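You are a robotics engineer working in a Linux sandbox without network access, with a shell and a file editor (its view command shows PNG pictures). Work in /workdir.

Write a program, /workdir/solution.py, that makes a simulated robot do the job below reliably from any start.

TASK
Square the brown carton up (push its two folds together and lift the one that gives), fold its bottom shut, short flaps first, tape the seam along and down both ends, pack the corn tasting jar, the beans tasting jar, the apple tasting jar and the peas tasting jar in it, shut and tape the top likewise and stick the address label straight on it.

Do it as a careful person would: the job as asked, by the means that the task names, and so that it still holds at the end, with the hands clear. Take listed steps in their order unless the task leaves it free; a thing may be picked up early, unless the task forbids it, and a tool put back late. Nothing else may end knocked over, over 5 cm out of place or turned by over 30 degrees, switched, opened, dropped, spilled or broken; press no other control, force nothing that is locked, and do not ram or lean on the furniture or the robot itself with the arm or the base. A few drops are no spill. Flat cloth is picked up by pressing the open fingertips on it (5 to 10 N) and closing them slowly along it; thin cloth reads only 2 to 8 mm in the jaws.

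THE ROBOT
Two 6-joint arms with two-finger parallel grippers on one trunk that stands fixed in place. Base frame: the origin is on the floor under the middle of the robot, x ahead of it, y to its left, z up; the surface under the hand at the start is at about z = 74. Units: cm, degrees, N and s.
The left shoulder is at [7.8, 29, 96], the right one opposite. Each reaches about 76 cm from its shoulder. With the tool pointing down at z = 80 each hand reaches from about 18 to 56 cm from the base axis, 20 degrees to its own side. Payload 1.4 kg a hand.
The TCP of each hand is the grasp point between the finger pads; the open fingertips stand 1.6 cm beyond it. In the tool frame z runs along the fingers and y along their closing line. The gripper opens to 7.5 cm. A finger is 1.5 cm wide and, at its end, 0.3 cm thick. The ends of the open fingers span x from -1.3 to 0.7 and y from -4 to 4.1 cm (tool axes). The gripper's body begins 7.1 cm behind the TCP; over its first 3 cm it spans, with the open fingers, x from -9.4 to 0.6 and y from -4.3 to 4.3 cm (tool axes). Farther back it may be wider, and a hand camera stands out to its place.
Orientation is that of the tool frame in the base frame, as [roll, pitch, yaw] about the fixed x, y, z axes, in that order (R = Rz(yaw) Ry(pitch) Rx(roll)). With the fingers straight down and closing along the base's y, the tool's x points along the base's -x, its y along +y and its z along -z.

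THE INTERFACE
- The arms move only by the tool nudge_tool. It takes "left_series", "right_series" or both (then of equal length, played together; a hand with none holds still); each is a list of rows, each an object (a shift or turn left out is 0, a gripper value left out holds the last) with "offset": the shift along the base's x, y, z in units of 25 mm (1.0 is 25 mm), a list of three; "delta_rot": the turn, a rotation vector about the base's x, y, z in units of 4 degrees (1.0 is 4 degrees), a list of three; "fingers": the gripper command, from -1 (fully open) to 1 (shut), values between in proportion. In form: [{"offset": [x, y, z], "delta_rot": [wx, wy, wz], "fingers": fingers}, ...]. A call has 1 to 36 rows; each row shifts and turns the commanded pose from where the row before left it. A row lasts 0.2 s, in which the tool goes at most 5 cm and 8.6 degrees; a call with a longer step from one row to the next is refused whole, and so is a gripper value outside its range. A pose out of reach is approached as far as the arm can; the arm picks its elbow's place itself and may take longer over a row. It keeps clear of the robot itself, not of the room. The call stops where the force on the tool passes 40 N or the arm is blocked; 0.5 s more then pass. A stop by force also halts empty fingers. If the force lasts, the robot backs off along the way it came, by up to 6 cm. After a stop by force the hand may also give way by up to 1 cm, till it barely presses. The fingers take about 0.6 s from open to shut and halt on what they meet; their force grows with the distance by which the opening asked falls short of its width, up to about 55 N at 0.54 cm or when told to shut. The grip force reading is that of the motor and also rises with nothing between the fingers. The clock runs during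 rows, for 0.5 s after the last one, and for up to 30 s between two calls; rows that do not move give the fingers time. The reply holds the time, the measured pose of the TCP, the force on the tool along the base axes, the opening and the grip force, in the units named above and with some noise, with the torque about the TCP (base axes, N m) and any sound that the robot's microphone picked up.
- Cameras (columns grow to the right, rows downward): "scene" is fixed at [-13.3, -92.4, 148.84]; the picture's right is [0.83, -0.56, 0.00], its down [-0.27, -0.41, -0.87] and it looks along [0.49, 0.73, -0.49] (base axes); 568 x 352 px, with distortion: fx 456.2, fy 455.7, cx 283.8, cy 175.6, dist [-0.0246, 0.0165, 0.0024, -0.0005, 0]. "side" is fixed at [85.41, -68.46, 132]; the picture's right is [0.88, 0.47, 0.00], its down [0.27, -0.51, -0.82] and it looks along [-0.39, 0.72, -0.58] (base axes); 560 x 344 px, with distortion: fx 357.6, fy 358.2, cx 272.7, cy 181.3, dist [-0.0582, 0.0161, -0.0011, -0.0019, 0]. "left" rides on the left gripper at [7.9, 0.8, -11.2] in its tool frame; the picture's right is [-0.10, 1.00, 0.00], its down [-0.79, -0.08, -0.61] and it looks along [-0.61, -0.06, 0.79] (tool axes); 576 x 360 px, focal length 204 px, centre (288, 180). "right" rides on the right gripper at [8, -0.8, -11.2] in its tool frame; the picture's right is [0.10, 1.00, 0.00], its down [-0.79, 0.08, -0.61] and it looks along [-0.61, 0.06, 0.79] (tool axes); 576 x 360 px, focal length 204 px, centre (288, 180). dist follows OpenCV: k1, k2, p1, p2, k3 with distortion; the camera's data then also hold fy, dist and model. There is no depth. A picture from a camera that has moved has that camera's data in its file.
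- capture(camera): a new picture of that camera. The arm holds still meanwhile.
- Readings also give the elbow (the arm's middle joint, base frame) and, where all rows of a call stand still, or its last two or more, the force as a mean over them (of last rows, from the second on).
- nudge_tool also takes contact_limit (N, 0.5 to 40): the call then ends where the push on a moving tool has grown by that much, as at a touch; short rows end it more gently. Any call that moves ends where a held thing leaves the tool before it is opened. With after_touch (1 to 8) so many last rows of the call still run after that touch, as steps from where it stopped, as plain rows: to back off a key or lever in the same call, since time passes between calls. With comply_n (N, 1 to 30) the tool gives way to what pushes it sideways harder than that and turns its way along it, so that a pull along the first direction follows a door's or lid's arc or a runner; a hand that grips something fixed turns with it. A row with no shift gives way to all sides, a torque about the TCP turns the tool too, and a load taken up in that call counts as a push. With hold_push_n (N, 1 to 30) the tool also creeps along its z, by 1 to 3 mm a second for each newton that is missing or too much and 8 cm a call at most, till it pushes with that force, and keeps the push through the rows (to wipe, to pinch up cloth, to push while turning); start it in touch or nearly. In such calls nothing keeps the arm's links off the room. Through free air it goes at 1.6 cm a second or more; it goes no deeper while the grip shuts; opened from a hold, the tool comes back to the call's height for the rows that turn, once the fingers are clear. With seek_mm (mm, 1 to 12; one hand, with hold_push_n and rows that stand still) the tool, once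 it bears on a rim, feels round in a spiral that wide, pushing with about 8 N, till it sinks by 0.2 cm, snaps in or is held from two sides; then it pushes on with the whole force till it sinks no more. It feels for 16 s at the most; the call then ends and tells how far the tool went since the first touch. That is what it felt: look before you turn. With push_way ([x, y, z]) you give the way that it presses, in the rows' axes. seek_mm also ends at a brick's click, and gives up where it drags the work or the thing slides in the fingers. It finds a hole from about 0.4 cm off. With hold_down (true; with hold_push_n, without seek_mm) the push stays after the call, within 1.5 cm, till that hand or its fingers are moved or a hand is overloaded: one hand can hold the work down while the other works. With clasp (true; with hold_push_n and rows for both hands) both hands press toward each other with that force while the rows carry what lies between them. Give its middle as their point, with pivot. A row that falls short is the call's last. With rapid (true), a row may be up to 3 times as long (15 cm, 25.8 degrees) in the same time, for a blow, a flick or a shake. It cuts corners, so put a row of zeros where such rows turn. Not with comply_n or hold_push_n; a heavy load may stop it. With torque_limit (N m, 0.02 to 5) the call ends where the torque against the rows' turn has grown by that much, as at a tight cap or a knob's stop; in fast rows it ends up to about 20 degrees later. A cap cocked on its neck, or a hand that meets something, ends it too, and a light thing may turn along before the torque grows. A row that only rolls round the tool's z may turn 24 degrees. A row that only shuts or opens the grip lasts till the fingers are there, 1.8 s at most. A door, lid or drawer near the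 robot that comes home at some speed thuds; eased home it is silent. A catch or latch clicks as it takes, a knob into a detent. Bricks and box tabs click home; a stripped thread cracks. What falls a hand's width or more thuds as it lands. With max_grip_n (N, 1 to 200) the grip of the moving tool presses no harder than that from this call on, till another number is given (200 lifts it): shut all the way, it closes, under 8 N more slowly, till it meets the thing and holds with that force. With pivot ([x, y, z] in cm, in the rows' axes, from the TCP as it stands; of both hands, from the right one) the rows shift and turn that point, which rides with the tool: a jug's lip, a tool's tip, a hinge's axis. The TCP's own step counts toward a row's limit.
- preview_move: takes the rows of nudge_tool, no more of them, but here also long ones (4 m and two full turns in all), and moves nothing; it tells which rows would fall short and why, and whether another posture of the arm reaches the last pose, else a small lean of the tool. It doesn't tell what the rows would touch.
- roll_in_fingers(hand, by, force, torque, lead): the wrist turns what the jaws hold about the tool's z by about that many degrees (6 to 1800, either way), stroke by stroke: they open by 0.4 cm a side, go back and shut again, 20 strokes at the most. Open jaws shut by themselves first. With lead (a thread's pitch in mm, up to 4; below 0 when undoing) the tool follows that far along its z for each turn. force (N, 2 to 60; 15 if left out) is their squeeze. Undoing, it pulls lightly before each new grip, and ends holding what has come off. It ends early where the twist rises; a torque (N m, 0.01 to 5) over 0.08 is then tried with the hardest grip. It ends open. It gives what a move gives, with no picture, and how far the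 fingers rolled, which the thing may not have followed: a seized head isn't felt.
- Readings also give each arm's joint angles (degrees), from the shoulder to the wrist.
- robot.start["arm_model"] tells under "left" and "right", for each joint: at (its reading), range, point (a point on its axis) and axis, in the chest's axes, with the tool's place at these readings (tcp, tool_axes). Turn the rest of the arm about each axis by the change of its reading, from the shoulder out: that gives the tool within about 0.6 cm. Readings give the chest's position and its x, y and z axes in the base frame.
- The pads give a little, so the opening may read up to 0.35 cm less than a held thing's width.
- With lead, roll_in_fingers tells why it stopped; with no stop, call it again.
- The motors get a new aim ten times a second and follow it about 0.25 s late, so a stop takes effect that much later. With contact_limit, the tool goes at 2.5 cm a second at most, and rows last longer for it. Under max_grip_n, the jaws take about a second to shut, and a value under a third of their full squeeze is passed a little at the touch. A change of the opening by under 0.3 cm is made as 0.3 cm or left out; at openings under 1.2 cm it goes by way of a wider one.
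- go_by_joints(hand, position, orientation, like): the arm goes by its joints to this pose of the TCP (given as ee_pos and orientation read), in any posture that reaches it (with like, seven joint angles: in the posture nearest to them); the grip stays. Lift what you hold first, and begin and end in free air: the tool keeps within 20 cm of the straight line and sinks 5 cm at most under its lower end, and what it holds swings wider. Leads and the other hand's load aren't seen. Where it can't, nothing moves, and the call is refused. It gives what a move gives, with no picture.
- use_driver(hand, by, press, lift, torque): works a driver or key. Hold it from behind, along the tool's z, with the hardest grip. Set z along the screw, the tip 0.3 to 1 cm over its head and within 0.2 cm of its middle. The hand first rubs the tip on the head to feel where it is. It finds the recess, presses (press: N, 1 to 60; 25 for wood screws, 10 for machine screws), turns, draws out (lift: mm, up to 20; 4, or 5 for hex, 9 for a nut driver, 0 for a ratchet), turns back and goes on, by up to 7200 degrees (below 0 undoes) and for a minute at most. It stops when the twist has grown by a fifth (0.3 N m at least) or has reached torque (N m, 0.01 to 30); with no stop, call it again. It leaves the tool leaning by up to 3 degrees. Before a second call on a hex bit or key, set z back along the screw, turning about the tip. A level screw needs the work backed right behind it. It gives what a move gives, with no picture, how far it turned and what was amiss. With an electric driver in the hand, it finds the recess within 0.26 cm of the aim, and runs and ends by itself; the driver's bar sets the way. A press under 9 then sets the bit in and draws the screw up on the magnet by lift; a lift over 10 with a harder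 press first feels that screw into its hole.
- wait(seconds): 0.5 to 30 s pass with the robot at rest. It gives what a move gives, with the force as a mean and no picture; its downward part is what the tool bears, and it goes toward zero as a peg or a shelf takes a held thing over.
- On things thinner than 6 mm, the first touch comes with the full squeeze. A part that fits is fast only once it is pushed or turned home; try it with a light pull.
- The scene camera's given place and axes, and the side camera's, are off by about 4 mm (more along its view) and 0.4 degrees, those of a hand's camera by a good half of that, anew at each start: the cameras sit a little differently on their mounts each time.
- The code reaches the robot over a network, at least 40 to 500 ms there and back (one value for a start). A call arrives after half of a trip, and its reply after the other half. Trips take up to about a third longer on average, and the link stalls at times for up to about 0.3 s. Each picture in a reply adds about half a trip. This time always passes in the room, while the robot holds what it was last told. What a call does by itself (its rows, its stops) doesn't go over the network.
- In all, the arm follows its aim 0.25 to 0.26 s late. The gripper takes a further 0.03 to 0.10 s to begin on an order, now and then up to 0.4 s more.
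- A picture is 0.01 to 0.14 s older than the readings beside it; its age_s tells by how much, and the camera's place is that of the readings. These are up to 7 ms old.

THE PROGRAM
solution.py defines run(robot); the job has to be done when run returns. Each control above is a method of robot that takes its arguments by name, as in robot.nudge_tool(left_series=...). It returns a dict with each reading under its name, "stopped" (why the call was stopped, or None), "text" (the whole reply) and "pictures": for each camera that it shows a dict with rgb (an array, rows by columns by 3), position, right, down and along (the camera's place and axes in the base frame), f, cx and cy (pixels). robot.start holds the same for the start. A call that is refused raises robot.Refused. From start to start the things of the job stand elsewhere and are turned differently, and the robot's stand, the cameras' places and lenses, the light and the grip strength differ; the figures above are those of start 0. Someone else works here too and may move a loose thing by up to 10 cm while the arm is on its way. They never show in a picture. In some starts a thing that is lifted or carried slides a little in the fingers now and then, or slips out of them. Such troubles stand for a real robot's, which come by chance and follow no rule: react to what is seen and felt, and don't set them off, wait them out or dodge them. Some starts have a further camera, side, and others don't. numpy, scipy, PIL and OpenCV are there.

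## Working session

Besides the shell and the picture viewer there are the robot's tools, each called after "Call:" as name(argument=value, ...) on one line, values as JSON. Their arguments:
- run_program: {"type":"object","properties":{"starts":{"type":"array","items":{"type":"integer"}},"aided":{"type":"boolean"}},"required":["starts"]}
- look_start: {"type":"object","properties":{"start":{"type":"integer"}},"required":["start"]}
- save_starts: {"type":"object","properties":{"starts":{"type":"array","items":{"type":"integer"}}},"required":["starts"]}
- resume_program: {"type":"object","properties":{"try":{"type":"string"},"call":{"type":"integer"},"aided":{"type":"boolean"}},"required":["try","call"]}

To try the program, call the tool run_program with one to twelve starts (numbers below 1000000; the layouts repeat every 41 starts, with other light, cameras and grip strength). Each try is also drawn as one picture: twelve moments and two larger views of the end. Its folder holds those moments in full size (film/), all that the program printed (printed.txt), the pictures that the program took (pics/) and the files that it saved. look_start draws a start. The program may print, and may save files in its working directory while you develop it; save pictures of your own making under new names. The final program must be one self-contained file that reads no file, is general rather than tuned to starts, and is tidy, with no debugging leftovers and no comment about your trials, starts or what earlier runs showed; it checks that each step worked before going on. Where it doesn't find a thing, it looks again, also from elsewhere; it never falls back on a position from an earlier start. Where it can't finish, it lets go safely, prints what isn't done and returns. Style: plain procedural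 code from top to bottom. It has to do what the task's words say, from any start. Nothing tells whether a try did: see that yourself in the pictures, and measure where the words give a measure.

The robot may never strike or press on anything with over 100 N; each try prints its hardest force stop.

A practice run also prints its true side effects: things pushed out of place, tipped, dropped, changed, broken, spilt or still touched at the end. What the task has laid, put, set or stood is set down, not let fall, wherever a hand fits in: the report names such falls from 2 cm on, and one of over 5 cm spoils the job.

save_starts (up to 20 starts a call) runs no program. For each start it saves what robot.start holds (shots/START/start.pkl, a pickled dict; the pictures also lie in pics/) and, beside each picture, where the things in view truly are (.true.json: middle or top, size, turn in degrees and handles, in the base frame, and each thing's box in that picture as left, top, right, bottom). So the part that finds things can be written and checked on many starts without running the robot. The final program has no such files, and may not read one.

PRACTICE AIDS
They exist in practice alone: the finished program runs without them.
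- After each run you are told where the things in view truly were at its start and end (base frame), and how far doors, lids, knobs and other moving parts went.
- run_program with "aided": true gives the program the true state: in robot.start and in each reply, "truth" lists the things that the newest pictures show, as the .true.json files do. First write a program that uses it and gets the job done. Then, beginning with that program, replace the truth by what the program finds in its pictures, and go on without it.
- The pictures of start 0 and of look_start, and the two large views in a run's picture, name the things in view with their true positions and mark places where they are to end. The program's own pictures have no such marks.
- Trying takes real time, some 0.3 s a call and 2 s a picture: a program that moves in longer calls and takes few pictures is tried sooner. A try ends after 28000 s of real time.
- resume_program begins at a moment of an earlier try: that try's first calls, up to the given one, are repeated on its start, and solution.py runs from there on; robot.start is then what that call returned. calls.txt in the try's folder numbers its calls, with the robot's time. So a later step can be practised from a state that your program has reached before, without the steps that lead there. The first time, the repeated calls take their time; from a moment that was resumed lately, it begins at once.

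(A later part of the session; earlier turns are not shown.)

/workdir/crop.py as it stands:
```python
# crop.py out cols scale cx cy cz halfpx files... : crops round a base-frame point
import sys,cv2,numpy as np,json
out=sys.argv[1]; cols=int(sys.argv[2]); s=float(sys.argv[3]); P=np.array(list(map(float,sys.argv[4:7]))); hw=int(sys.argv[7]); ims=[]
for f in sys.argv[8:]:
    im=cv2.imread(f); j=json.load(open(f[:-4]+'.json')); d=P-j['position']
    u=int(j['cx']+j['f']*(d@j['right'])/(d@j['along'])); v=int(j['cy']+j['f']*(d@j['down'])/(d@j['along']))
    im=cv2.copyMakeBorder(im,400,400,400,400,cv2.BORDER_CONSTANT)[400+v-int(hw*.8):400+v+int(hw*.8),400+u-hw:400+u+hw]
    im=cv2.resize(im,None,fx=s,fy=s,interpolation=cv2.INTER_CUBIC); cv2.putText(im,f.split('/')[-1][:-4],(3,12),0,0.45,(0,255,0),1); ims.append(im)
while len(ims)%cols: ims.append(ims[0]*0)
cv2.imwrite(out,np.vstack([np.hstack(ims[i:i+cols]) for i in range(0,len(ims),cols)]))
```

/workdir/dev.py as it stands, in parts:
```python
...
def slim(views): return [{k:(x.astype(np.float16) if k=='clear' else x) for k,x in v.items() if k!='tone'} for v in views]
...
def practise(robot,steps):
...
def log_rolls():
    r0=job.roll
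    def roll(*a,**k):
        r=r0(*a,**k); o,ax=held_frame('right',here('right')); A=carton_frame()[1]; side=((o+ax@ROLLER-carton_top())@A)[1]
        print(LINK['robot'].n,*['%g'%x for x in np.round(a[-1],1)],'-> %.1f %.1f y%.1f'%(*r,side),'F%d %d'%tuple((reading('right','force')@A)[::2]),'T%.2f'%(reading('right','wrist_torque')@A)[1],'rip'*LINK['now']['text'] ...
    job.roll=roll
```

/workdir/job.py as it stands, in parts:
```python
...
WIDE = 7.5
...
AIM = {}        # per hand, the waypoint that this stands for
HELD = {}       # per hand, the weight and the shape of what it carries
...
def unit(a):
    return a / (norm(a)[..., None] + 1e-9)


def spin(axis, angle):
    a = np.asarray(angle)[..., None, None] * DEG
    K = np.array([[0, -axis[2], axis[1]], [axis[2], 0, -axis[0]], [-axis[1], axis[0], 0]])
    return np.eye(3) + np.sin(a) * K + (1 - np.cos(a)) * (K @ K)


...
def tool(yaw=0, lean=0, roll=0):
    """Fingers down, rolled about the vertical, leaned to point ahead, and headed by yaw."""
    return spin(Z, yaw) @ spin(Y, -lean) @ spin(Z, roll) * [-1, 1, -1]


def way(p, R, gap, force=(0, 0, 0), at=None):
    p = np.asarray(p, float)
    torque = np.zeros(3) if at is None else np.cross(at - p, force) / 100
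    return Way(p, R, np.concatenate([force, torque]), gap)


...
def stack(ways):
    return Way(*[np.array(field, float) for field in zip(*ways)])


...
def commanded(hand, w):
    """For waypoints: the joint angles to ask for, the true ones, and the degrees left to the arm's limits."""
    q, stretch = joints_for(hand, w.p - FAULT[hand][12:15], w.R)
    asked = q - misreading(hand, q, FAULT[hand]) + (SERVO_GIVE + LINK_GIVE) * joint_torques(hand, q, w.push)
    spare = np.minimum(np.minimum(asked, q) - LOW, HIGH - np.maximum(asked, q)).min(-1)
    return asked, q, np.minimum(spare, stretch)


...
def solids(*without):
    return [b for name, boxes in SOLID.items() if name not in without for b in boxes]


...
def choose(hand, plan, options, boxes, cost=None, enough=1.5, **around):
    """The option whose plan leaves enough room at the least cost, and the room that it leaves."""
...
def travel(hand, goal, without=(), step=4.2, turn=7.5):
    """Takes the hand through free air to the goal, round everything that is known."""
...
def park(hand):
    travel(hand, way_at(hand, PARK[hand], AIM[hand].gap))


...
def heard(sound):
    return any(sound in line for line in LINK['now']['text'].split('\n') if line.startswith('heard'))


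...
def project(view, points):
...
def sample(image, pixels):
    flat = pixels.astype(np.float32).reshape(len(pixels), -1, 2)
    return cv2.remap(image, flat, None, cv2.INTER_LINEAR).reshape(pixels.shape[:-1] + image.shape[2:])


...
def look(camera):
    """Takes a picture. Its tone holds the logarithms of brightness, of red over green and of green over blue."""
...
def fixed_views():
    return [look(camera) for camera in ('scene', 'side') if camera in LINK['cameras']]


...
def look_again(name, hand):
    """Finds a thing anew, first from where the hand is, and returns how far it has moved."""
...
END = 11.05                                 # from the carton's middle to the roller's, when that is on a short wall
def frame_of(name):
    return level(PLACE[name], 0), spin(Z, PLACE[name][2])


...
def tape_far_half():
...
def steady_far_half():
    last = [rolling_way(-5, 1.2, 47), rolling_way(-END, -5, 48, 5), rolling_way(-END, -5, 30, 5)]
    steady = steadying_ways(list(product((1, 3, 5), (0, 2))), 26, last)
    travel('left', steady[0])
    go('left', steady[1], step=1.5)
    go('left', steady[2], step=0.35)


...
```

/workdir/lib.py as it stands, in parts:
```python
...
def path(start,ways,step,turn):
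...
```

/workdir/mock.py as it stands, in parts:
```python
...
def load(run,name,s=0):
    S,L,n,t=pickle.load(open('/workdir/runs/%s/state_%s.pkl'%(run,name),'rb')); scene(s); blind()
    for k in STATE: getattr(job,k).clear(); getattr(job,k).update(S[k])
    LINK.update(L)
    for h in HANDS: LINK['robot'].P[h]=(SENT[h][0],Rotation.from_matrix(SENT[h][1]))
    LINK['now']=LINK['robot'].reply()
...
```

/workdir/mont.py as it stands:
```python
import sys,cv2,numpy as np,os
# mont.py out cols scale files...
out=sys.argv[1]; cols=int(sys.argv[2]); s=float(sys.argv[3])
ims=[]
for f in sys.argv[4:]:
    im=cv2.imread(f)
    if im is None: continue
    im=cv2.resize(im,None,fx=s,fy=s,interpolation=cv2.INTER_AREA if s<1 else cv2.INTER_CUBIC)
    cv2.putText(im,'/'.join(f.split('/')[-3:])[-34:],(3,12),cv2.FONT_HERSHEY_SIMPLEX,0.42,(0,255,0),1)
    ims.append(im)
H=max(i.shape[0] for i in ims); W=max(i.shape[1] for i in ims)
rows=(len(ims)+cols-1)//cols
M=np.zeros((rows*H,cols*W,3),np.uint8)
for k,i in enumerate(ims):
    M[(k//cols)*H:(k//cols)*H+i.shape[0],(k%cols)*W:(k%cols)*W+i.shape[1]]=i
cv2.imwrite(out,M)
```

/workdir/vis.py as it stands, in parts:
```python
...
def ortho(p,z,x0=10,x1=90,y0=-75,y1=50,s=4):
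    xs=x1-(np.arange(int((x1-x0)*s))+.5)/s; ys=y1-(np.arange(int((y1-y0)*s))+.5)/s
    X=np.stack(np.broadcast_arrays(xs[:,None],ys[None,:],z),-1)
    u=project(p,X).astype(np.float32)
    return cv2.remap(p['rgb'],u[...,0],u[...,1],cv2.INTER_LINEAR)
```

Call:
resume_program(try="101_start9", call=240)

```text
start 9: the program ran to its end; ended at 409 s after 23 calls; force stops 0; side effects: gift back bottom is still touched; gift front bottom is still touched; gift gun is still touched; picture: runs/102_start9/film.png
truly, at the start (base frame, cm): corn tasting jar middle [33.4, 30.4, 77.9], turned -100.0 degrees; brown carton inside top [35.9, -7.3, 81.1], turned -117.0 degrees; beans tasting jar middle [31.9, 21.5, 77.9], turned -100.0 degrees; apple tasting jar middle [41.9, 28.9, 77.9], turned -100.0 degrees; peas tasting jar middle [40.4, 20.1, 77.9], turned -100.0 degrees; address label middle [51.4, 14.8, 81.5], turned -93.0 degrees; brown carton left bottom flap middle [33.9, -3.1, 74.8], turned to 0.0 degrees (shut 90.0, open 0.0); brown carton front bottom flap middle [32.3, -5.4, 74.2], turned to 0.0 degrees (shut 90.0, open 0.0); brown carton left wall middle [40.7, -6.6, 74.8], turned to 2.0 degrees (shut 90.0, open 0.0); brown carton back bottom flap middle [26.1, -17.4, 75.0], turned to 0.0 degrees (shut 90.0, open 0.0); brown carton right bottom flap middle [25.2, -20.1, 74.4], turned to -0.0 degrees (shut 90.0, open 0.0); brown carton back wall middle [33.3, -21.1, 75.0], turned to 178.0 degrees (shut 90.0, open 0.0); tasting jar board middle [36.9, 25.2, 74.4], turned -100.0 degrees; brown carton left top flap middle [47.4, -10.1, 74.8], turned to 0.0 degrees (shut 90.0, open 0.0); brown carton front top flap middle [46.5, -12.7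, 74.2], turned to 0.0 degrees (shut 90.0, open 0.0); brown carton right wall middle [32.0, -23.6, 74.4], turned to 2.0 degrees (shut 90.0, open 0.0)
truly, at the end (base frame, cm): brown carton middle [42.1, -2.7, 85.4], turned -176.0 degrees; corn tasting jar middle [33.4, 30.4, 77.9], turned -100.0 degrees; brown carton inside top [42.7, -9.6, 89.3], turned -176.0 degrees; beans tasting jar middle [31.9, 21.5, 77.9], turned -100.0 degrees; apple tasting jar middle [41.9, 28.9, 77.9], turned -100.0 degrees; peas tasting jar middle [40.4, 20.1, 77.9], turned -100.0 degrees; address label middle [51.4, 14.8, 81.5], turned -93.0 degrees; brown carton front bottom flap middle [42.4, -6.1, 89.9], turned to 90.4 degrees (shut 90.0, open 0.0); brown carton left bottom flap middle [48.9, -9.1, 89.6], turned to 90.0 degrees (shut 90.0, open 0.0); brown carton back bottom flap middle [42.9, -13.1, 89.9], turned to 90.4 degrees (shut 90.0, open 0.0); red tape gun middle [23.7, -10.9, 109.7], turned -1.0 degrees; brown carton left wall middle [52.3, -8.9, 85.4], turned to 89.9 degrees (shut 90.0, open 0.0); brown carton right bottom flap middle [36.4, -10.1, 89.6], turned to 90.0 degrees (shut 90.0, open 0.0); brown carton back wall middle [43.2, -16.5, 85.4], turned to 90.1 degrees (shut 90.0, open 0.0); brown carton right wall middle [33.0, -10.3, 85.4], turned to 89.9 degrees (shut 90.0, open 0.0); brown carton left top flap middle [52.3, -8.9, 77.8], turned to -0.0 degrees (shut 90.0, open 0.0)
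truly, parts that move: brown carton left bottom flap turns from 90 (shut) to 0 (open) degrees: 0 at the start, 0 to 90 on the way, 90 at the end; brown carton front bottom flap turns from 90 (shut) to 0 (open) degrees: 0 at the start, 0 to 90.4 on the way, 90.4 at the end; brown carton left wall turns from 90 (shut) to 0 (open) degrees: 2 at the start, 2 to 89.9 on the way, 89.9 at the end; brown carton back bottom flap turns from 90 (shut) to 0 (open) degrees: 0 at the start, 0 to 90.4 on the way, 90.4 at the end; brown carton right bottom flap turns from 90 (shut) to 0 (open) degrees: -0 at the start, -0 to 90 on the way, 90 at the end; brown carton back wall turns from 90 (shut) to 0 (open) degrees: 178 at the start, 90.1 to 178 on the way, 90.1 at the end; brown carton left top flap turns from 90 (shut) to 0 (open) degrees: 0 at the start, 0 to 0 on the way, -0 at the end; brown carton front top flap turns from 90 (shut) to 0 (open) degrees: 0 at the start, 0 to 1 on the way, 1 at the end
241 -8 1.2 48 -1.5 8 -> -8.4 0.9 y0.1 F0 2 T-0.69 rip 
242 -9.5 1.2 48 -1.5 6 -> -13.4 -3.0 y-1.0 F-1 -5 T0.26  
243 -12 -0.8 48 -> -12.5 -1.4 y-0.3 F0 -3 T0.33  
   strain [-1.23 -0.36 -0.3 ] read [-0.79 -0.15 -0.17]
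244 -11 -0.8 48 -> -11.6 -1.4 y-0.4 F-1 -4 T0.32  
245 -11 -0.8 48 5 -> -11.0 -0.9 y-0.2 F-4 -3 T0.84 rip 
   strain [-2.02  0.24 -0.71] read [-1.57  0.32 -0.51]
246 -11 -0.8 48 9 -> -7.1 2.5 y-1.7 F0 -5 T0.43 rip 
   strain [-1.43 -0.24 -0.3 ] read [-1.19 -0.18 -0.16]
247 -11 -2 48 9 1 -> -7.1 1.0 y-2.0 F0 -2 T0.34  snap
248 -11 -3 48 9 1 -> -6.5 1.0 y-1.8 F0 -2 T0.20  
249 -11 -4 48 9 1 -> -6.0 0.8 y-1.7 F0 -2 T0.14  
250 -11 -5.5 48 9 1 -> -5.4 0.8 y-1.4 F0 0 T-0.15  
   strain [-0.13 -0.05  0.1 ] read [ 0.12 -0.17  0.11]
251 -11 -5.5 45 7 1 -> -5.0 0.9 y-1.0 F0 0 T-0.38 rip 
252 -11 -5.5 42 7 1 -> -4.7 0.8 y-0.6 F-1 0 T-0.41  
253 -11 -5.5 39 7 1 -> -4.3 0.9 y-0.4 F-2 1 T-0.42 rip 
254 -11 -5.5 36 7 1 -> -3.8 1.1 y0.1 F-1 0 T-0.53  
255 -11 -5.5 33 7 1 -> -3.2 1.3 y0.2 F0 0 T-0.60  
256 -11 -5.5 30 7 1 -> -2.8 1.2 y0.4 F-2 2 T-0.55  
257 -11 -5.5 27 7 1 -> -2.7 1.2 y1.0 F-2 4 T-0.65 rip 
258 -11 -5.5 24 7 1 -> -3.1 0.9 y1.9 F-6 5 T-0.60  
  NOTE 259 the left wrist leant on something, up to 11 N
259 -11 -5.5 21 7 1 -> -3.5 0.6 y2.6 F-9 6 T-0.83  
  NOTE 260 the left wrist leant on something, up to 10 N
260 -15.6 5 30 -> -15.9 4.6 y-0.2 F0 -5 T0.24  snap
== x n263 t408
```

```bash
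cd /workdir && P=runs/102_start9/pics; python3 crop.py tmp/m.png 2 3 36 -9 88 50 $(ls $P/*.png | tail -2)
```

```text
(no output)
```

View /workdir/tmp/m.png

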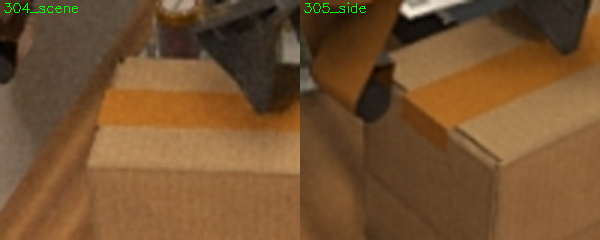

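```bash
cd /workdir && cat > solution.py <<'E'
import sys; sys.path.insert(0,'/workdir')
from dev import *
def nose():
    park('left'); look_again('gun','right'); o,ax=frame_of('gun'); out=[]
    for at in ([14.5,-3.5,93],[22,-3,86]):
        t=o+ax@[14.5,-3.5,77]; c=o+ax@at
        def plan(y,l,r):
            R=tool(y,l,r); return [way(c-R@[7.9,0,-11.2],R,WIDE)]
        def cost(y,l,r): return 6*(1-unit(t-c)@(tool(y,l,r)@[-0.35,0,0.94]))
        b,rm=choose('right',plan,product((-50,-20,10),(0,20,40,60),range(-180,180,30)),solids(),cost,other=[AIM['left']]); print(b,rm)
        travel('right',plan(*b)[0]); v=look('right')
        for z in (79.3,74.5):
            g=np.stack(np.meshgrid(np.arange(6,20,0.04),np.arange(3,-9,-0.04),z),-1)[:,:,0]
            out.append(sample(v['rgb'],project(v,o+g@ax.T)))
    im=np.concatenate(out[:2],1).copy()
    for k in range(0,700,25):
        for j in range(0,300,25): im[j:j+2,k:k+2]=(0,255,0)
    cv2.imwrite('ortho.png',im[...,::-1])
def run(robot):
    practise(robot,[('shifted',0),('x',nose)])
E
```

```text
(no output)
```

Call:
resume_program(try="099_start9", call=201)

```text
start 9: the program ran to its end; ended at 311 s after 7 calls; force stops 0; side effects: none; picture: runs/103_start9/film.png
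truly, at the start (base frame, cm): corn tasting jar middle [33.4, 30.4, 77.9], turned -100.0 degrees; brown carton inside top [35.9, -7.3, 81.1], turned -117.0 degrees; beans tasting jar middle [31.9, 21.5, 77.9], turned -100.0 degrees; apple tasting jar middle [41.9, 28.9, 77.9], turned -100.0 degrees; peas tasting jar middle [40.4, 20.1, 77.9], turned -100.0 degrees; address label middle [51.4, 14.8, 81.5], turned -93.0 degrees; brown carton left bottom flap middle [33.9, -3.1, 74.8], turned to 0.0 degrees (shut 90.0, open 0.0); brown carton front bottom flap middle [32.3, -5.4, 74.2], turned to 0.0 degrees (shut 90.0, open 0.0); brown carton left wall middle [40.7, -6.6, 74.8], turned to 2.0 degrees (shut 90.0, open 0.0); brown carton back bottom flap middle [26.1, -17.4, 75.0], turned to 0.0 degrees (shut 90.0, open 0.0); brown carton right bottom flap middle [25.2, -20.1, 74.4], turned to -0.0 degrees (shut 90.0, open 0.0); brown carton back wall middle [33.3, -21.1, 75.0], turned to 178.0 degrees (shut 90.0, open 0.0); tasting jar board middle [36.9, 25.2, 74.4], turned -100.0 degrees; brown carton left top flap middle [47.4, -10.1, 74.8], turned to 0.0 degrees (shut 90.0, open 0.0); brown carton front top flap middle [46.5, -12.7, 74.2], turned to 0.0 degrees (shut 90.0, open 0.0); brown carton right wall middle [32.0, -23.6, 74.4], turned to 2.0 degrees (shut 90.0, open 0.0)
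truly, at the end (base frame, cm): brown carton middle [42.0, -2.0, 85.4], turned -176.0 degrees; corn tasting jar middle [33.4, 30.4, 77.9], turned -100.0 degrees; brown carton inside top [42.5, -8.9, 89.4], turned -176.0 degrees; beans tasting jar middle [31.9, 21.5, 77.9], turned -100.0 degrees; apple tasting jar middle [41.9, 28.9, 77.9], turned -100.0 degrees; peas tasting jar middle [40.4, 20.1, 77.9], turned -100.0 degrees; address label middle [51.4, 14.8, 81.5], turned -93.0 degrees; red tape gun middle [37.7, -43.5, 76.9], turned -2.0 degrees; tasting jar board middle [36.9, 25.2, 74.4], turned -100.0 degrees; green hose middle [61.0, -68.3, 75.2]; brown carton back top flap middle [43.1, -15.8, 77.4], turned to 0.2 degrees (shut 90.0, open 0.0); brown carton back wall middle [43.1, -15.9, 85.4], turned to 90.1 degrees (shut 90.0, open 0.0); label feeder middle [54.7, 14.6, 77.7], turned -93.0 degrees; black hose plug middle [57.1, 29.0, 75.6], turned -42.0 degrees; brown carton front bottom flap middle [42.2, -4.7, 92.1], turned to 51.2 degrees (shut 90.0, open 0.0); brown carton back bottom flap middle [42.9, -13.2, 92.1], turned to 51.2 degrees (shut 90.0, open 0.0)
truly, parts that move: brown carton left bottom flap turns from 90 (shut) to 0 (open) degrees: 0 at the start, 0 to 86.7 on the way, 86.7 at the end; brown carton front bottom flap turns from 90 (shut) to 0 (open) degrees: 0 at the start, 0 to 51.2 on the way, 51.2 at the end; brown carton left wall turns from 90 (shut) to 0 (open) degrees: 2 at the start, 2 to 89.9 on the way, 89.9 at the end; brown carton back bottom flap turns from 90 (shut) to 0 (open) degrees: 0 at the start, 0 to 51.2 on the way, 51.2 at the end; brown carton right bottom flap turns from 90 (shut) to 0 (open) degrees: -0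 at the start, -0 to 86.7 on the way, 86.7 at the end; brown carton back wall turns from 90 (shut) to 0 (open) degrees: 178 at the start, 90.1 to 178 on the way, 90.1 at the end; brown carton left top flap turns from 90 (shut) to 0 (open) degrees: 0 at the start, 0 to 0 on the way, -0 at the end; brown carton front top flap turns from 90 (shut) to 0 (open) degrees: 0 at the start, 0 to 1 on the way, 1 at the end
(-50, 0, 120) 3.8092522692219806
(-50, 20, -30) 0.9147105006904872
== x n208 t311
```

```bash
cd /workdir && python3 - <<'E'
import cv2,glob,numpy as np
a=cv2.imread('runs/103_start9/ortho.png'); f=sorted(glob.glob('runs/103_start9/pics/*right.png'))[-2:]
b=np.concatenate([cv2.imread(x) for x in f],1); a=cv2.resize(a,(b.shape[1],int(a.shape[0]*b.shape[1]/a.shape[1])))
cv2.imwrite('tmp/m.png',np.concatenate([a,b]))
E
```

```text
(no output)
```

View /workdir/tmp/m.png

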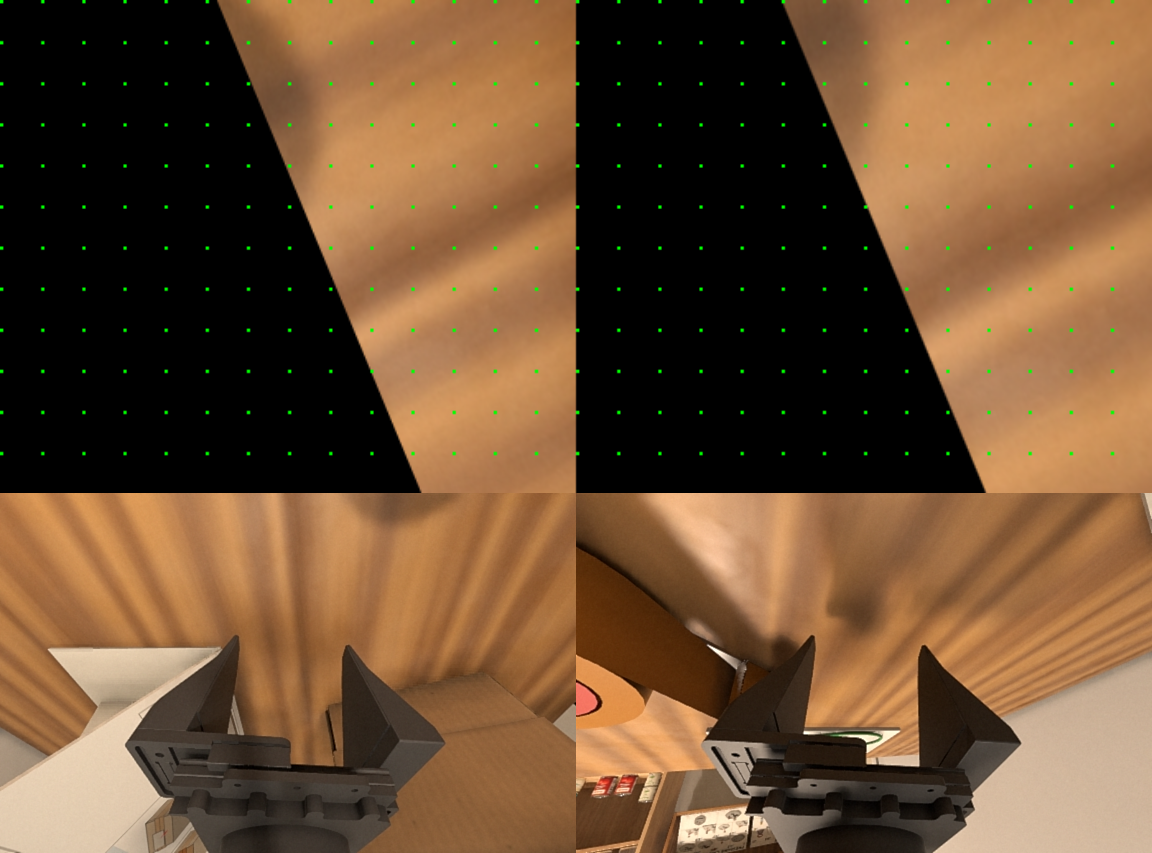

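```bash
cd /workdir && python3 crop.py tmp/a.png 2 10 28.5 -10.5 96 24 runs/101_start9/pics/300_scene.png runs/101_start9/pics/301_side.png; python3 crop.py tmp/b.png 2 10 56.5 -8 96 24 runs/099_start9/pics/255_scene.png runs/099_start9/pics/256_side.png; python3 -c "
import cv2,numpy as np
cv2.imwrite('tmp/m.png',cv2.resize(np.concatenate([cv2.imread('tmp/a.png'),cv2.imread('tmp/b.png')],1),None,fx=.75,fy=.75))"
```

```text
(no output)
```

View /workdir/tmp/m.png

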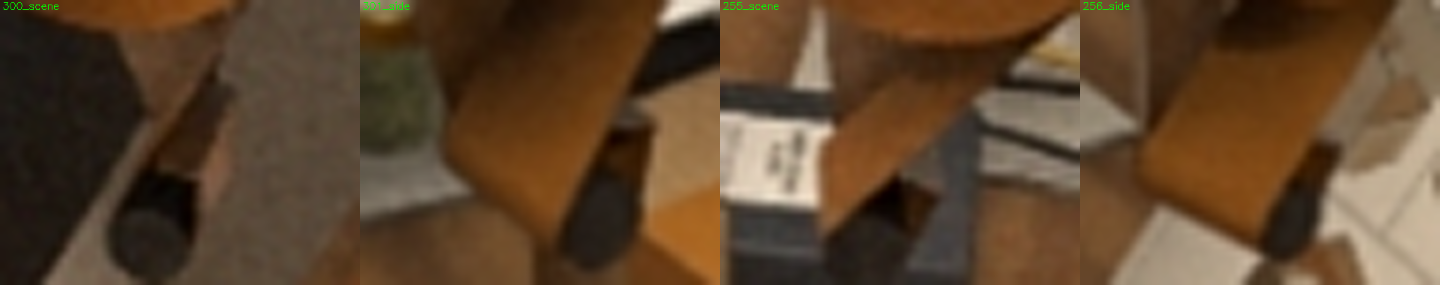

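```bash
cd /workdir && cat > solution.py <<'E'
import sys; sys.path.insert(0,'/workdir')
from dev import *
def nose():
    park('left'); look_again('gun','right'); o,ax=frame_of('gun'); out=[]
    for r,x in ((-100,13),(70,13)):
        R=spin(X,-np.sign(r)*12)@tool(0,0,r); c=o+ax@[x,-3.5,94.5]+0.5*R[:,0]
        travel('right',way(c-R@[7.9,0,-11.2],R,WIDE)); v=look('right'); out.append(v)
    pickle.dump((slim(out),o,ax),open('nose.pkl','wb'))
def run(robot):
    practise(robot,[('shifted',0),('x',nose)])
E
python3 -c "
from job import *
for r in (-100,70):
    R=spin(X,-np.sign(r)*12)@tool(0,0,r); print(R@[-.61,0,.79], commanded('right',way(np.array([50.7,-47.5,94.5])-R@[7.9,0,-11.2],R,WIDE))[2])"
```

```text
[-0.10592539 -0.42335504 -0.89763596] -4.944256794681451
[ 0.20863229  0.39643619 -0.89191418] 25.050583686681385
```

```bash
cd /workdir && sed -i 's/((-100,13),(70,13))/((70,14.5),(70,12))/' solution.py
```

```text
(no output)
```

Call:
resume_program(try="099_start9", call=201)

```text
start 9: the program ran to its end; ended at 307 s after 7 calls; force stops 0; side effects: none; picture: runs/104_start9/film.png
truly, at the start (base frame, cm): corn tasting jar middle [33.4, 30.4, 77.9], turned -100.0 degrees; brown carton inside top [35.9, -7.3, 81.1], turned -117.0 degrees; beans tasting jar middle [31.9, 21.5, 77.9], turned -100.0 degrees; apple tasting jar middle [41.9, 28.9, 77.9], turned -100.0 degrees; peas tasting jar middle [40.4, 20.1, 77.9], turned -100.0 degrees; address label middle [51.4, 14.8, 81.5], turned -93.0 degrees; brown carton left bottom flap middle [33.9, -3.1, 74.8], turned to 0.0 degrees (shut 90.0, open 0.0); brown carton front bottom flap middle [32.3, -5.4, 74.2], turned to 0.0 degrees (shut 90.0, open 0.0); brown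 carton left wall middle [40.7, -6.6, 74.8], turned to 2.0 degrees (shut 90.0, open 0.0); brown carton back bottom flap middle [26.1, -17.4, 75.0], turned to 0.0 degrees (shut 90.0, open 0.0); brown carton right bottom flap middle [25.2, -20.1, 74.4], turned to -0.0 degrees (shut 90.0, open 0.0); brown carton back wall middle [33.3, -21.1, 75.0], turned to 178.0 degrees (shut 90.0, open 0.0); tasting jar board middle [36.9, 25.2, 74.4], turned -100.0 degrees; brown carton left top flap middle [47.4, -10.1, 74.8], turned to 0.0 degrees (shut 90.0, open 0.0); brown carton front top flap middle [46.5, -12.7, 74.2], turned to 0.0 degrees (shut 90.0, open 0.0); brown carton right wall middle [32.0, -23.6, 74.4], turned to 2.0 degrees (shut 90.0, open 0.0)
truly, at the end (base frame, cm): brown carton middle [42.0, -2.0, 85.4], turned -176.0 degrees; corn tasting jar middle [33.4, 30.4, 77.9], turned -100.0 degrees; brown carton inside top [42.5, -8.9, 89.4], turned -176.0 degrees; beans tasting jar middle [31.9, 21.5, 77.9], turned -100.0 degrees; apple tasting jar middle [41.9, 28.9, 77.9], turned -100.0 degrees; peas tasting jar middle [40.4, 20.1, 77.9], turned -100.0 degrees; address label middle [51.4, 14.8, 81.5], turned -93.0 degrees; red tape gun middle [37.7, -43.5, 76.9], turned -2.0 degrees; brown carton back wall middle [43.1, -15.9, 85.4], turned to 90.1 degrees (shut 90.0, open 0.0); brown carton back top flap middle [43.1, -15.8, 77.4], turned to 0.2 degrees (shut 90.0, open 0.0); tasting jar board middle [36.9, 25.2, 74.4], turned -100.0 degrees; brown carton back bottom flap middle [42.9, -13.2, 92.1], turned to 51.2 degrees (shut 90.0, open 0.0); brown carton left bottom flap middle [48.8, -8.5, 89.8], turned to 86.7 degrees (shut 90.0, open 0.0); brown carton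 right bottom flap middle [36.3, -9.4, 89.8], turned to 86.7 degrees (shut 90.0, open 0.0); brown carton right wall middle [32.9, -9.7, 85.4], turned to 89.9 degrees (shut 90.0, open 0.0); brown carton right top flap middle [32.9, -9.7, 77.8], turned to 0.1 degrees (shut 90.0, open 0.0)
truly, parts that move: brown carton left bottom flap turns from 90 (shut) to 0 (open) degrees: 0 at the start, 0 to 86.7 on the way, 86.7 at the end; brown carton front bottom flap turns from 90 (shut) to 0 (open) degrees: 0 at the start, 0 to 51.2 on the way, 51.2 at the end; brown carton left wall turns from 90 (shut) to 0 (open) degrees: 2 at the start, 2 to 89.9 on the way, 89.9 at the end; brown carton back bottom flap turns from 90 (shut) to 0 (open) degrees: 0 at the start, 0 to 51.2 on the way, 51.2 at the end; brown carton right bottom flap turns from 90 (shut) to 0 (open) degrees: -0 at the start, -0 to 86.7 on the way, 86.7 at the end; brown carton back wall turns from 90 (shut) to 0 (open) degrees: 178 at the start, 90.1 to 178 on the way, 90.1 at the end; brown carton left top flap turns from 90 (shut) to 0 (open) degrees: 0 at the start, 0 to 0 on the way, -0 at the end; brown carton front top flap turns from 90 (shut) to 0 (open) degrees: 0 at the start, 0 to 1 on the way, 1 at the end
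== x n208 t307
```

```bash
cd /workdir && python3 - <<'E'
from dev import *
V,o,ax=pickle.load(open('runs/104_start9/nose.pkl','rb')); v=V[0]; out=[]
for z in (79.3,74.5):
    g=np.stack(np.meshgrid(np.arange(5,18,0.025),np.arange(1,-8,-0.025),z),-1)[:,:,0]
    im=sample(v['rgb'],project(v,o+g@ax.T)); im=(255*(im/255.)**0.6).astype(np.uint8)
    im[::40,::40]=(0,255,0); im[1::40,::40]=(0,255,0); out.append(im)
cv2.imwrite('tmp/m.png',np.concatenate(out,1)[...,::-1])
E
```

```text
(no output)
```

View /workdir/tmp/m.png

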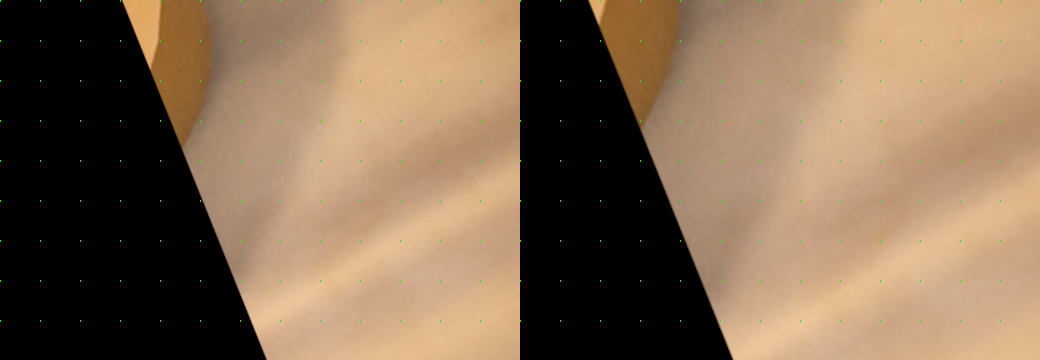

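```bash
cd /workdir && python3 mont.py tmp/m.png 3 0.8 $(ls runs/104_start9/pics/*right.png | tail -3); grep settle runs/104_start9/trace.txt; python3 -c "
import pickle; V,o,ax=pickle.load(open('runs/104_start9/nose.pkl','rb')); print(o,ax[:,0],V[0]['at'])"
```

```text
203 settle gun 1 [ 37.5 -43.6  -1.3] 0.00
203 settle gun 1 [ 39.7 -46.1  52.5] 0.53
[ 39.67732618 -46.1404293    0.        ] [0.60819432 0.79378817 0.        ] [ 51.86400345 -37.2765874   94.66291325]
```

View /workdir/tmp/m.png

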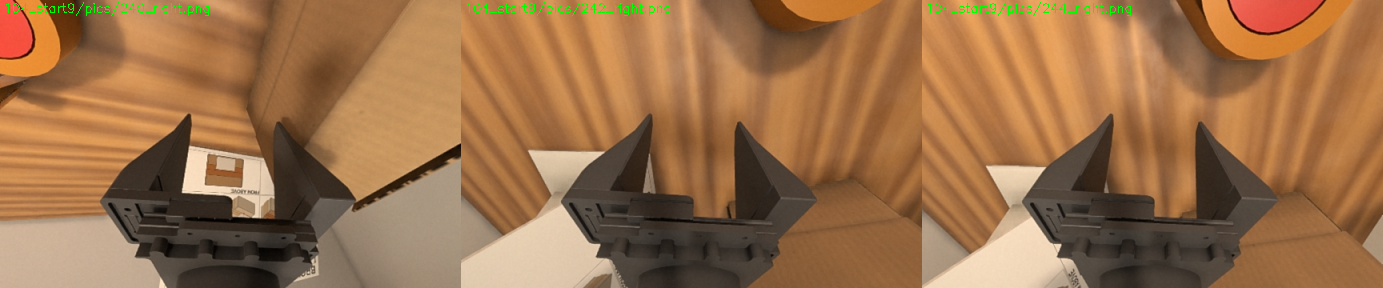

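```bash
cd /workdir && sed -i "s/look_again('gun','right'); //" solution.py; sed -n '/^def profiles/,$p' src/p3_fit.py
```

```text
def profiles(view, shape, span):
    """For the edge pieces in sight: their numbers, their normals, and the picture's edge strength along these."""
    edges, faces = shape
    middles = edges.mean(1)
    pixels, ahead = project(view, middles), depth(view, middles)
    run = np.diff(project(view, edges), axis=1)[:, 0]
    inside = (pixels > 0).all(1) & (pixels < view['clear'].shape[::-1]).all(1)
    seen = np.flatnonzero(inside & (ahead > 3) & (norm(run) > 2) & unblocked(view['at'], middles, faces))
    along, length = unit(run[seen]), np.minimum(norm(run[seen]), 14)[:, None]
    normal = along[:, ::-1] * [-1, 1]
    if not len(seen):
        return seen, normal, np.zeros((0, 2 * span + 1))
    line = pixels[seen, None] + np.arange(-span - 4, span + 5)[:, None] * normal[:, None]
    strip = line[:, :, None] + np.linspace(-0.45, 0.45, 7)[:, None] * (length * along)[:, None, None]
    tone = sample(view['tone'], strip).mean(2)
    free = ~maximum_filter1d(sample(view['clear'], line) < ahead[seen, None], 9, axis=1)[:, 4:-4]
    step = norm(tone[:, 2:] - tone[:, :-2])
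    step = np.maximum(step[:, 3:-3] - 0.8 * np.minimum(step[:, :-6], step[:, 6:]) - 0.012, 0) * free
    peak = maximum_filter1d(step, 5, axis=1)
    strength = step ** 2 / (peak + 1e-6) / (peak + 0.06) * np.sqrt(length / 14)
    keep = free.mean(1) > 0.3
    return seen[keep], normal[keep], strength[keep]


def best_shift(strength, slopes, start, scale):
    """The change of the parameters, in their spreads, that lays the most pieces on edges, and the share that do."""
    rows = np.arange(len(strength), dtype=np.float32)
    blurred = {w: gaussian_filter1d(maximum_filter1d(strength, w), 0.35 * w + 0.2).astype(np.float32)
               for w in (1, 3, 5, 9)}

    def worth(width, shifts):
        columns = (shifts @ slopes.T + strength.shape[1] // 2).astype(np.float32)
        hits = cv2.remap(blurred[width], columns, np.tile(rows, (len(shifts), 1)), cv2.INTER_LINEAR)
        return hits.sum(1) - 0.5 * dot(start + shifts, start + shifts)

    found = []
    for widest in (9, 5, 3):
        mean, spread = np.zeros(len(start)), np.eye(len(start)) * scale ** 2
        for turn in range(16):
            shifts = RNG.multivariate_normal(mean, spread, 1500 if turn < 3 else 400)
            pixels = np.sqrt(dot(slopes @ spread, slopes).mean())
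            width = 1 if pixels < 1.5 or turn > 12 else min(widest, 3 if pixels < 4 else 5 if pixels < 9 else 9)
            best = shifts[np.argsort(-worth(width, shifts))[:40]]
            mean, spread = best.mean(0), 0.75 * np.cov(best.T) + 0.2 * spread
        found.append(mean)
    shift = found[np.argmax(worth(1, np.array(found)))]
    return shift, worth(3, shift[None])[0] / (len(strength) + 4)


def fit(views, model, guess, spread, scales=(1, 0.4, 0.12)):
    """The parameters near the guess that lay the model's edges on those in the pictures, and how well (0 to 1)."""
    x, steps = np.array(guess, float), np.diag(spread)[np.nonzero(spread)]
    gone = np.zeros(len(steps))
    for scale in scales:
        shape = model(x)
        middles = shape[0].mean(1)
        varied = np.array([model(x + 0.05 * step)[0].mean(1) for step in steps])
        strength, slopes = [], []
        for view in views:
            seen, normal, profile = profiles(view, shape, int(10 + 50 * scale))
            strength.append(profile)
            slopes.append(dot(project(view, varied[:, seen]) - project(view, middles[seen]), normal).T / 0.05)
        if sum(map(len, strength)) < 8:
            return x, 0
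        shift, score = best_shift(np.concatenate(strength), np.concatenate(slopes), gone, scale)
        x, gone = x + shift @ steps, gone + shift
    return x, score


# ---------------------------------------------------------------- calibration

ARM_SPREAD = [0.5, 0.5, 0.5, 2.5, 2, 2] + [0.25] * 3 + [0.2] * 3 + [0.6, 0.4, 0.4] + [0.4, 0.6]
FAULT_SPREAD = np.array(2 * ARM_SPREAD + [0.4] * 12)


def match_features(views):
    """Spots seen in two pictures: the pictures' numbers and the rays to the spot in each camera's axes."""
    sift = cv2.SIFT_create(900, contrastThreshold=0.015)
    rays, marks, pairs, paired = [], [], [], []
    for view in views:
        mask = cv2.erode((view['clear'] > 900).astype(np.uint8), np.ones((9, 9)))
        spots, mark = sift.detectAndCompute(cv2.cvtColor(view['rgb'], cv2.COLOR_RGB2GRAY), mask)
        need(len(spots) > 2, 'the %s camera shows nothing' % view['camera'])
        flat = (np.array([[s.pt] for s in spots]) - 0.25 - view['centre']) / view['focus']
        rays.append(unit(np.c_[cv2.undistortPoints(flat, np.eye(3), view['dist'])[:, 0], np.ones(len(spots))]))
        marks.append(np.sqrt(mark / mark.sum(1, keepdims=True)))
    for a, b in combinations(range(len(views)), 2):
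        unlike = 1 - marks[a] @ marks[b].T
        partner, two = unlike.argmin(1), np.partition(unlike, 1, axis=1)
        sure = (two[:, 0] < 0.55 * two[:, 1]) & (unlike.argmin(0)[partner] == np.arange(len(partner)))
        pairs += [(a, b)] * sure.sum()
        paired.append(np.stack([rays[a][sure], rays[b][partner[sure]]], 1))
    return np.array(pairs), np.concatenate(paired)


def sight_lines(views, matches):
    pairs, rays = matches
    at, axes = np.array([v['at'] for v in views]), np.array([v['axes'] for v in views])
    return at[pairs.T], np.einsum('knij,nkj->kni', axes[pairs.T], rays)


def mismatch(views, matches):
    """By how many degrees the two sight lines to each spot miss each other."""
    at, (a, b) = sight_lines(views, matches)
    base = at[1] - at[0]
    slack = np.hypot(norm(np.cross(a, np.cross(b, base))), norm(np.cross(b, np.cross(base, a))))
    return dot(base, np.cross(a, b)) / (slack + 1e-9) / DEG


def adjust(views, misfit, tolerances, x=(), spread=()):
    """Sets the faults of arms and cameras, and the parameters x, so that the misfit (degrees) is least."""
    def errors(values):
        FAULT.update(zip(FAULT, np.split(values[:46], [17, 34, 40])))
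        aim_views(views)
        return misfit(values[46:])

    values = np.concatenate([*FAULT.values(), x])
    prior, spread = np.r_[np.zeros(46), x], np.r_[FAULT_SPREAD, spread]
    for turn, tolerance in enumerate(tolerances):
        error = errors(values)
        if turn % 4 == 0:
            slopes = np.array([errors(values + 0.01 * step) - error for step in np.eye(len(values))]) / 0.01
        weighted = slopes / (2 * tolerance * (1 + (error / tolerance / 1.5) ** 2)) ** 2
        values = values - np.linalg.solve(weighted @ slopes.T + np.diag(spread ** -2.0),
                                          weighted @ error + (values - prior) / spread ** 2)
    errors(values)
    return values[46:]
```

Call:
resume_program(try="099_start9", call=201)

```text
start 9: the program ran to its end; ended at 307 s after 6 calls; force stops 0; side effects: none; picture: runs/105_start9/film.png
truly, at the start (base frame, cm): corn tasting jar middle [33.4, 30.4, 77.9], turned -100.0 degrees; brown carton inside top [35.9, -7.3, 81.1], turned -117.0 degrees; beans tasting jar middle [31.9, 21.5, 77.9], turned -100.0 degrees; apple tasting jar middle [41.9, 28.9, 77.9], turned -100.0 degrees; peas tasting jar middle [40.4, 20.1, 77.9], turned -100.0 degrees; address label middle [51.4, 14.8, 81.5], turned -93.0 degrees; brown carton left bottom flap middle [33.9, -3.1, 74.8], turned to 0.0 degrees (shut 90.0, open 0.0); brown carton front bottom flap middle [32.3, -5.4, 74.2], turned to 0.0 degrees (shut 90.0, open 0.0); brown carton left wall middle [40.7, -6.6, 74.8], turned to 2.0 degrees (shut 90.0, open 0.0); brown carton back bottom flap middle [26.1, -17.4, 75.0], turned to 0.0 degrees (shut 90.0, open 0.0); brown carton right bottom flap middle [25.2, -20.1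, 74.4], turned to -0.0 degrees (shut 90.0, open 0.0); brown carton back wall middle [33.3, -21.1, 75.0], turned to 178.0 degrees (shut 90.0, open 0.0); tasting jar board middle [36.9, 25.2, 74.4], turned -100.0 degrees; brown carton left top flap middle [47.4, -10.1, 74.8], turned to 0.0 degrees (shut 90.0, open 0.0); brown carton front top flap middle [46.5, -12.7, 74.2], turned to 0.0 degrees (shut 90.0, open 0.0); brown carton right wall middle [32.0, -23.6, 74.4], turned to 2.0 degrees (shut 90.0, open 0.0)
truly, at the end (base frame, cm): brown carton middle [42.0, -2.0, 85.4], turned -176.0 degrees; corn tasting jar middle [33.4, 30.4, 77.9], turned -100.0 degrees; brown carton inside top [42.5, -8.9, 89.4], turned -176.0 degrees; beans tasting jar middle [31.9, 21.5, 77.9], turned -100.0 degrees; apple tasting jar middle [41.9, 28.9, 77.9], turned -100.0 degrees; peas tasting jar middle [40.4, 20.1, 77.9], turned -100.0 degrees; address label middle [51.4, 14.8, 81.5], turned -93.0 degrees; red tape gun middle [37.7, -43.5, 76.9], turned -2.0 degrees; tasting jar board middle [36.9, 25.2, 74.4], turned -100.0 degrees; brown carton back wall middle [43.1, -15.9, 85.4], turned to 90.1 degrees (shut 90.0, open 0.0); brown carton back top flap middle [43.1, -15.8, 77.4], turned to 0.2 degrees (shut 90.0, open 0.0); brown carton back bottom flap middle [42.9, -13.2, 92.1], turned to 51.2 degrees (shut 90.0, open 0.0); label feeder middle [54.7, 14.6, 77.7], turned -93.0 degrees; black hose plug middle [57.1, 29.0, 75.6], turned -42.0 degrees; brown carton front bottom flap middle [42.2, -4.7, 92.1], turned to 51.2 degrees (shut 90.0, open 0.0); black hose plug middle [57.4, 32.8, 75.6], turned 30.0 degrees
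truly, parts that move: brown carton left bottom flap turns from 90 (shut) to 0 (open) degrees: 0 at the start, 0 to 86.7 on the way, 86.7 at the end; brown carton front bottom flap turns from 90 (shut) to 0 (open) degrees: 0 at the start, 0 to 51.2 on the way, 51.2 at the end; brown carton left wall turns from 90 (shut) to 0 (open) degrees: 2 at the start, 2 to 89.9 on the way, 89.9 at the end; brown carton back bottom flap turns from 90 (shut) to 0 (open) degrees: 0 at the start, 0 to 51.2 on the way, 51.2 at the end; brown carton right bottom flap turns from 90 (shut) to 0 (open) degrees: -0 at the start, -0 to 86.7 on the way, 86.7 at the end; brown carton back wall turns from 90 (shut) to 0 (open) degrees: 178 at the start, 90.1 to 178 on the way, 90.1 at the end; brown carton left top flap turns from 90 (shut) to 0 (open) degrees: 0 at the start, 0 to 0 on the way, -0 at the end; brown carton front top flap turns from 90 (shut) to 0 (open) degrees: 0 at the start, 0 to 1 on the way, 1 at the end
== x n207 t307
```

```bash
cd /workdir && python3 - <<'E'
from dev import *
V,o,ax=pickle.load(open('runs/105_start9/nose.pkl','rb')); v=V[0]; out=[]
for z in (79.3,74.5):
    g=np.stack(np.meshgrid(np.arange(5,18,0.025),np.arange(1,-8,-0.025),z),-1)[:,:,0]
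    im=sample(v['rgb'],project(v,o+g@ax.T)); im=(255*(im/255.)**0.6).astype(np.uint8)
    for a,b in product((0,1),(0,1)): im[a::40,b::40]=(0,255,0)
    out.append(im)
cv2.imwrite('tmp/m.png',np.concatenate(out,1)[...,::-1])
E
```

```text
(no output)
```

View /workdir/tmp/m.png

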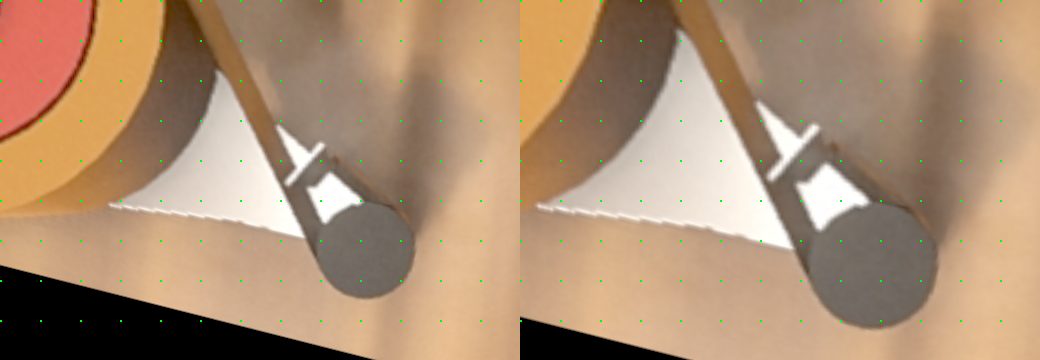

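```bash
cd /workdir && sed -i "s/'T%.2f'%(reading('right','wrist_torque')@A)\[1\],/'T%.2f'%(reading('right','wrist_torque')@A)[1],'l%d'%(np.arcsin(ax[:,0]@A[:,0])\/DEG),'a%d %d'%tuple((ax[:,2]@A)[::2]\/DEG),/" dev.py && cat > solution.py <<'E'
import sys; sys.path.insert(0,'/workdir')
from dev import *
def near():
    roll=job.roll; HELD['right']['weight']=4.1
    roll((-8,1.2,54,-1.5,8)); roll((-9.5,1.2,54,-1.5,6)); roll((-END-0.7,-1.2,54)); roll((-END,-1.2,54,5))
    for z in (-2.2,-3.2,-4.2,-5.5): roll((-END,z,54,7.5,1))
    for lean in range(48,20,-3):
        roll((-END,-5.5,lean,7,1))
        if heard('snap'): break
    roll((-END,-5.5,lean),(-END-2.5,-5.5,lean-4),(-END-4.5,5,30),step=1); fixed_views()
def run(robot):
    log_rolls()
    practise(robot,[('shifted',0),('gun',take_gun),('far',lambda:(tape_far_half(),steady_far_half())),('x',near)])
E
```

```text
(no output)
```

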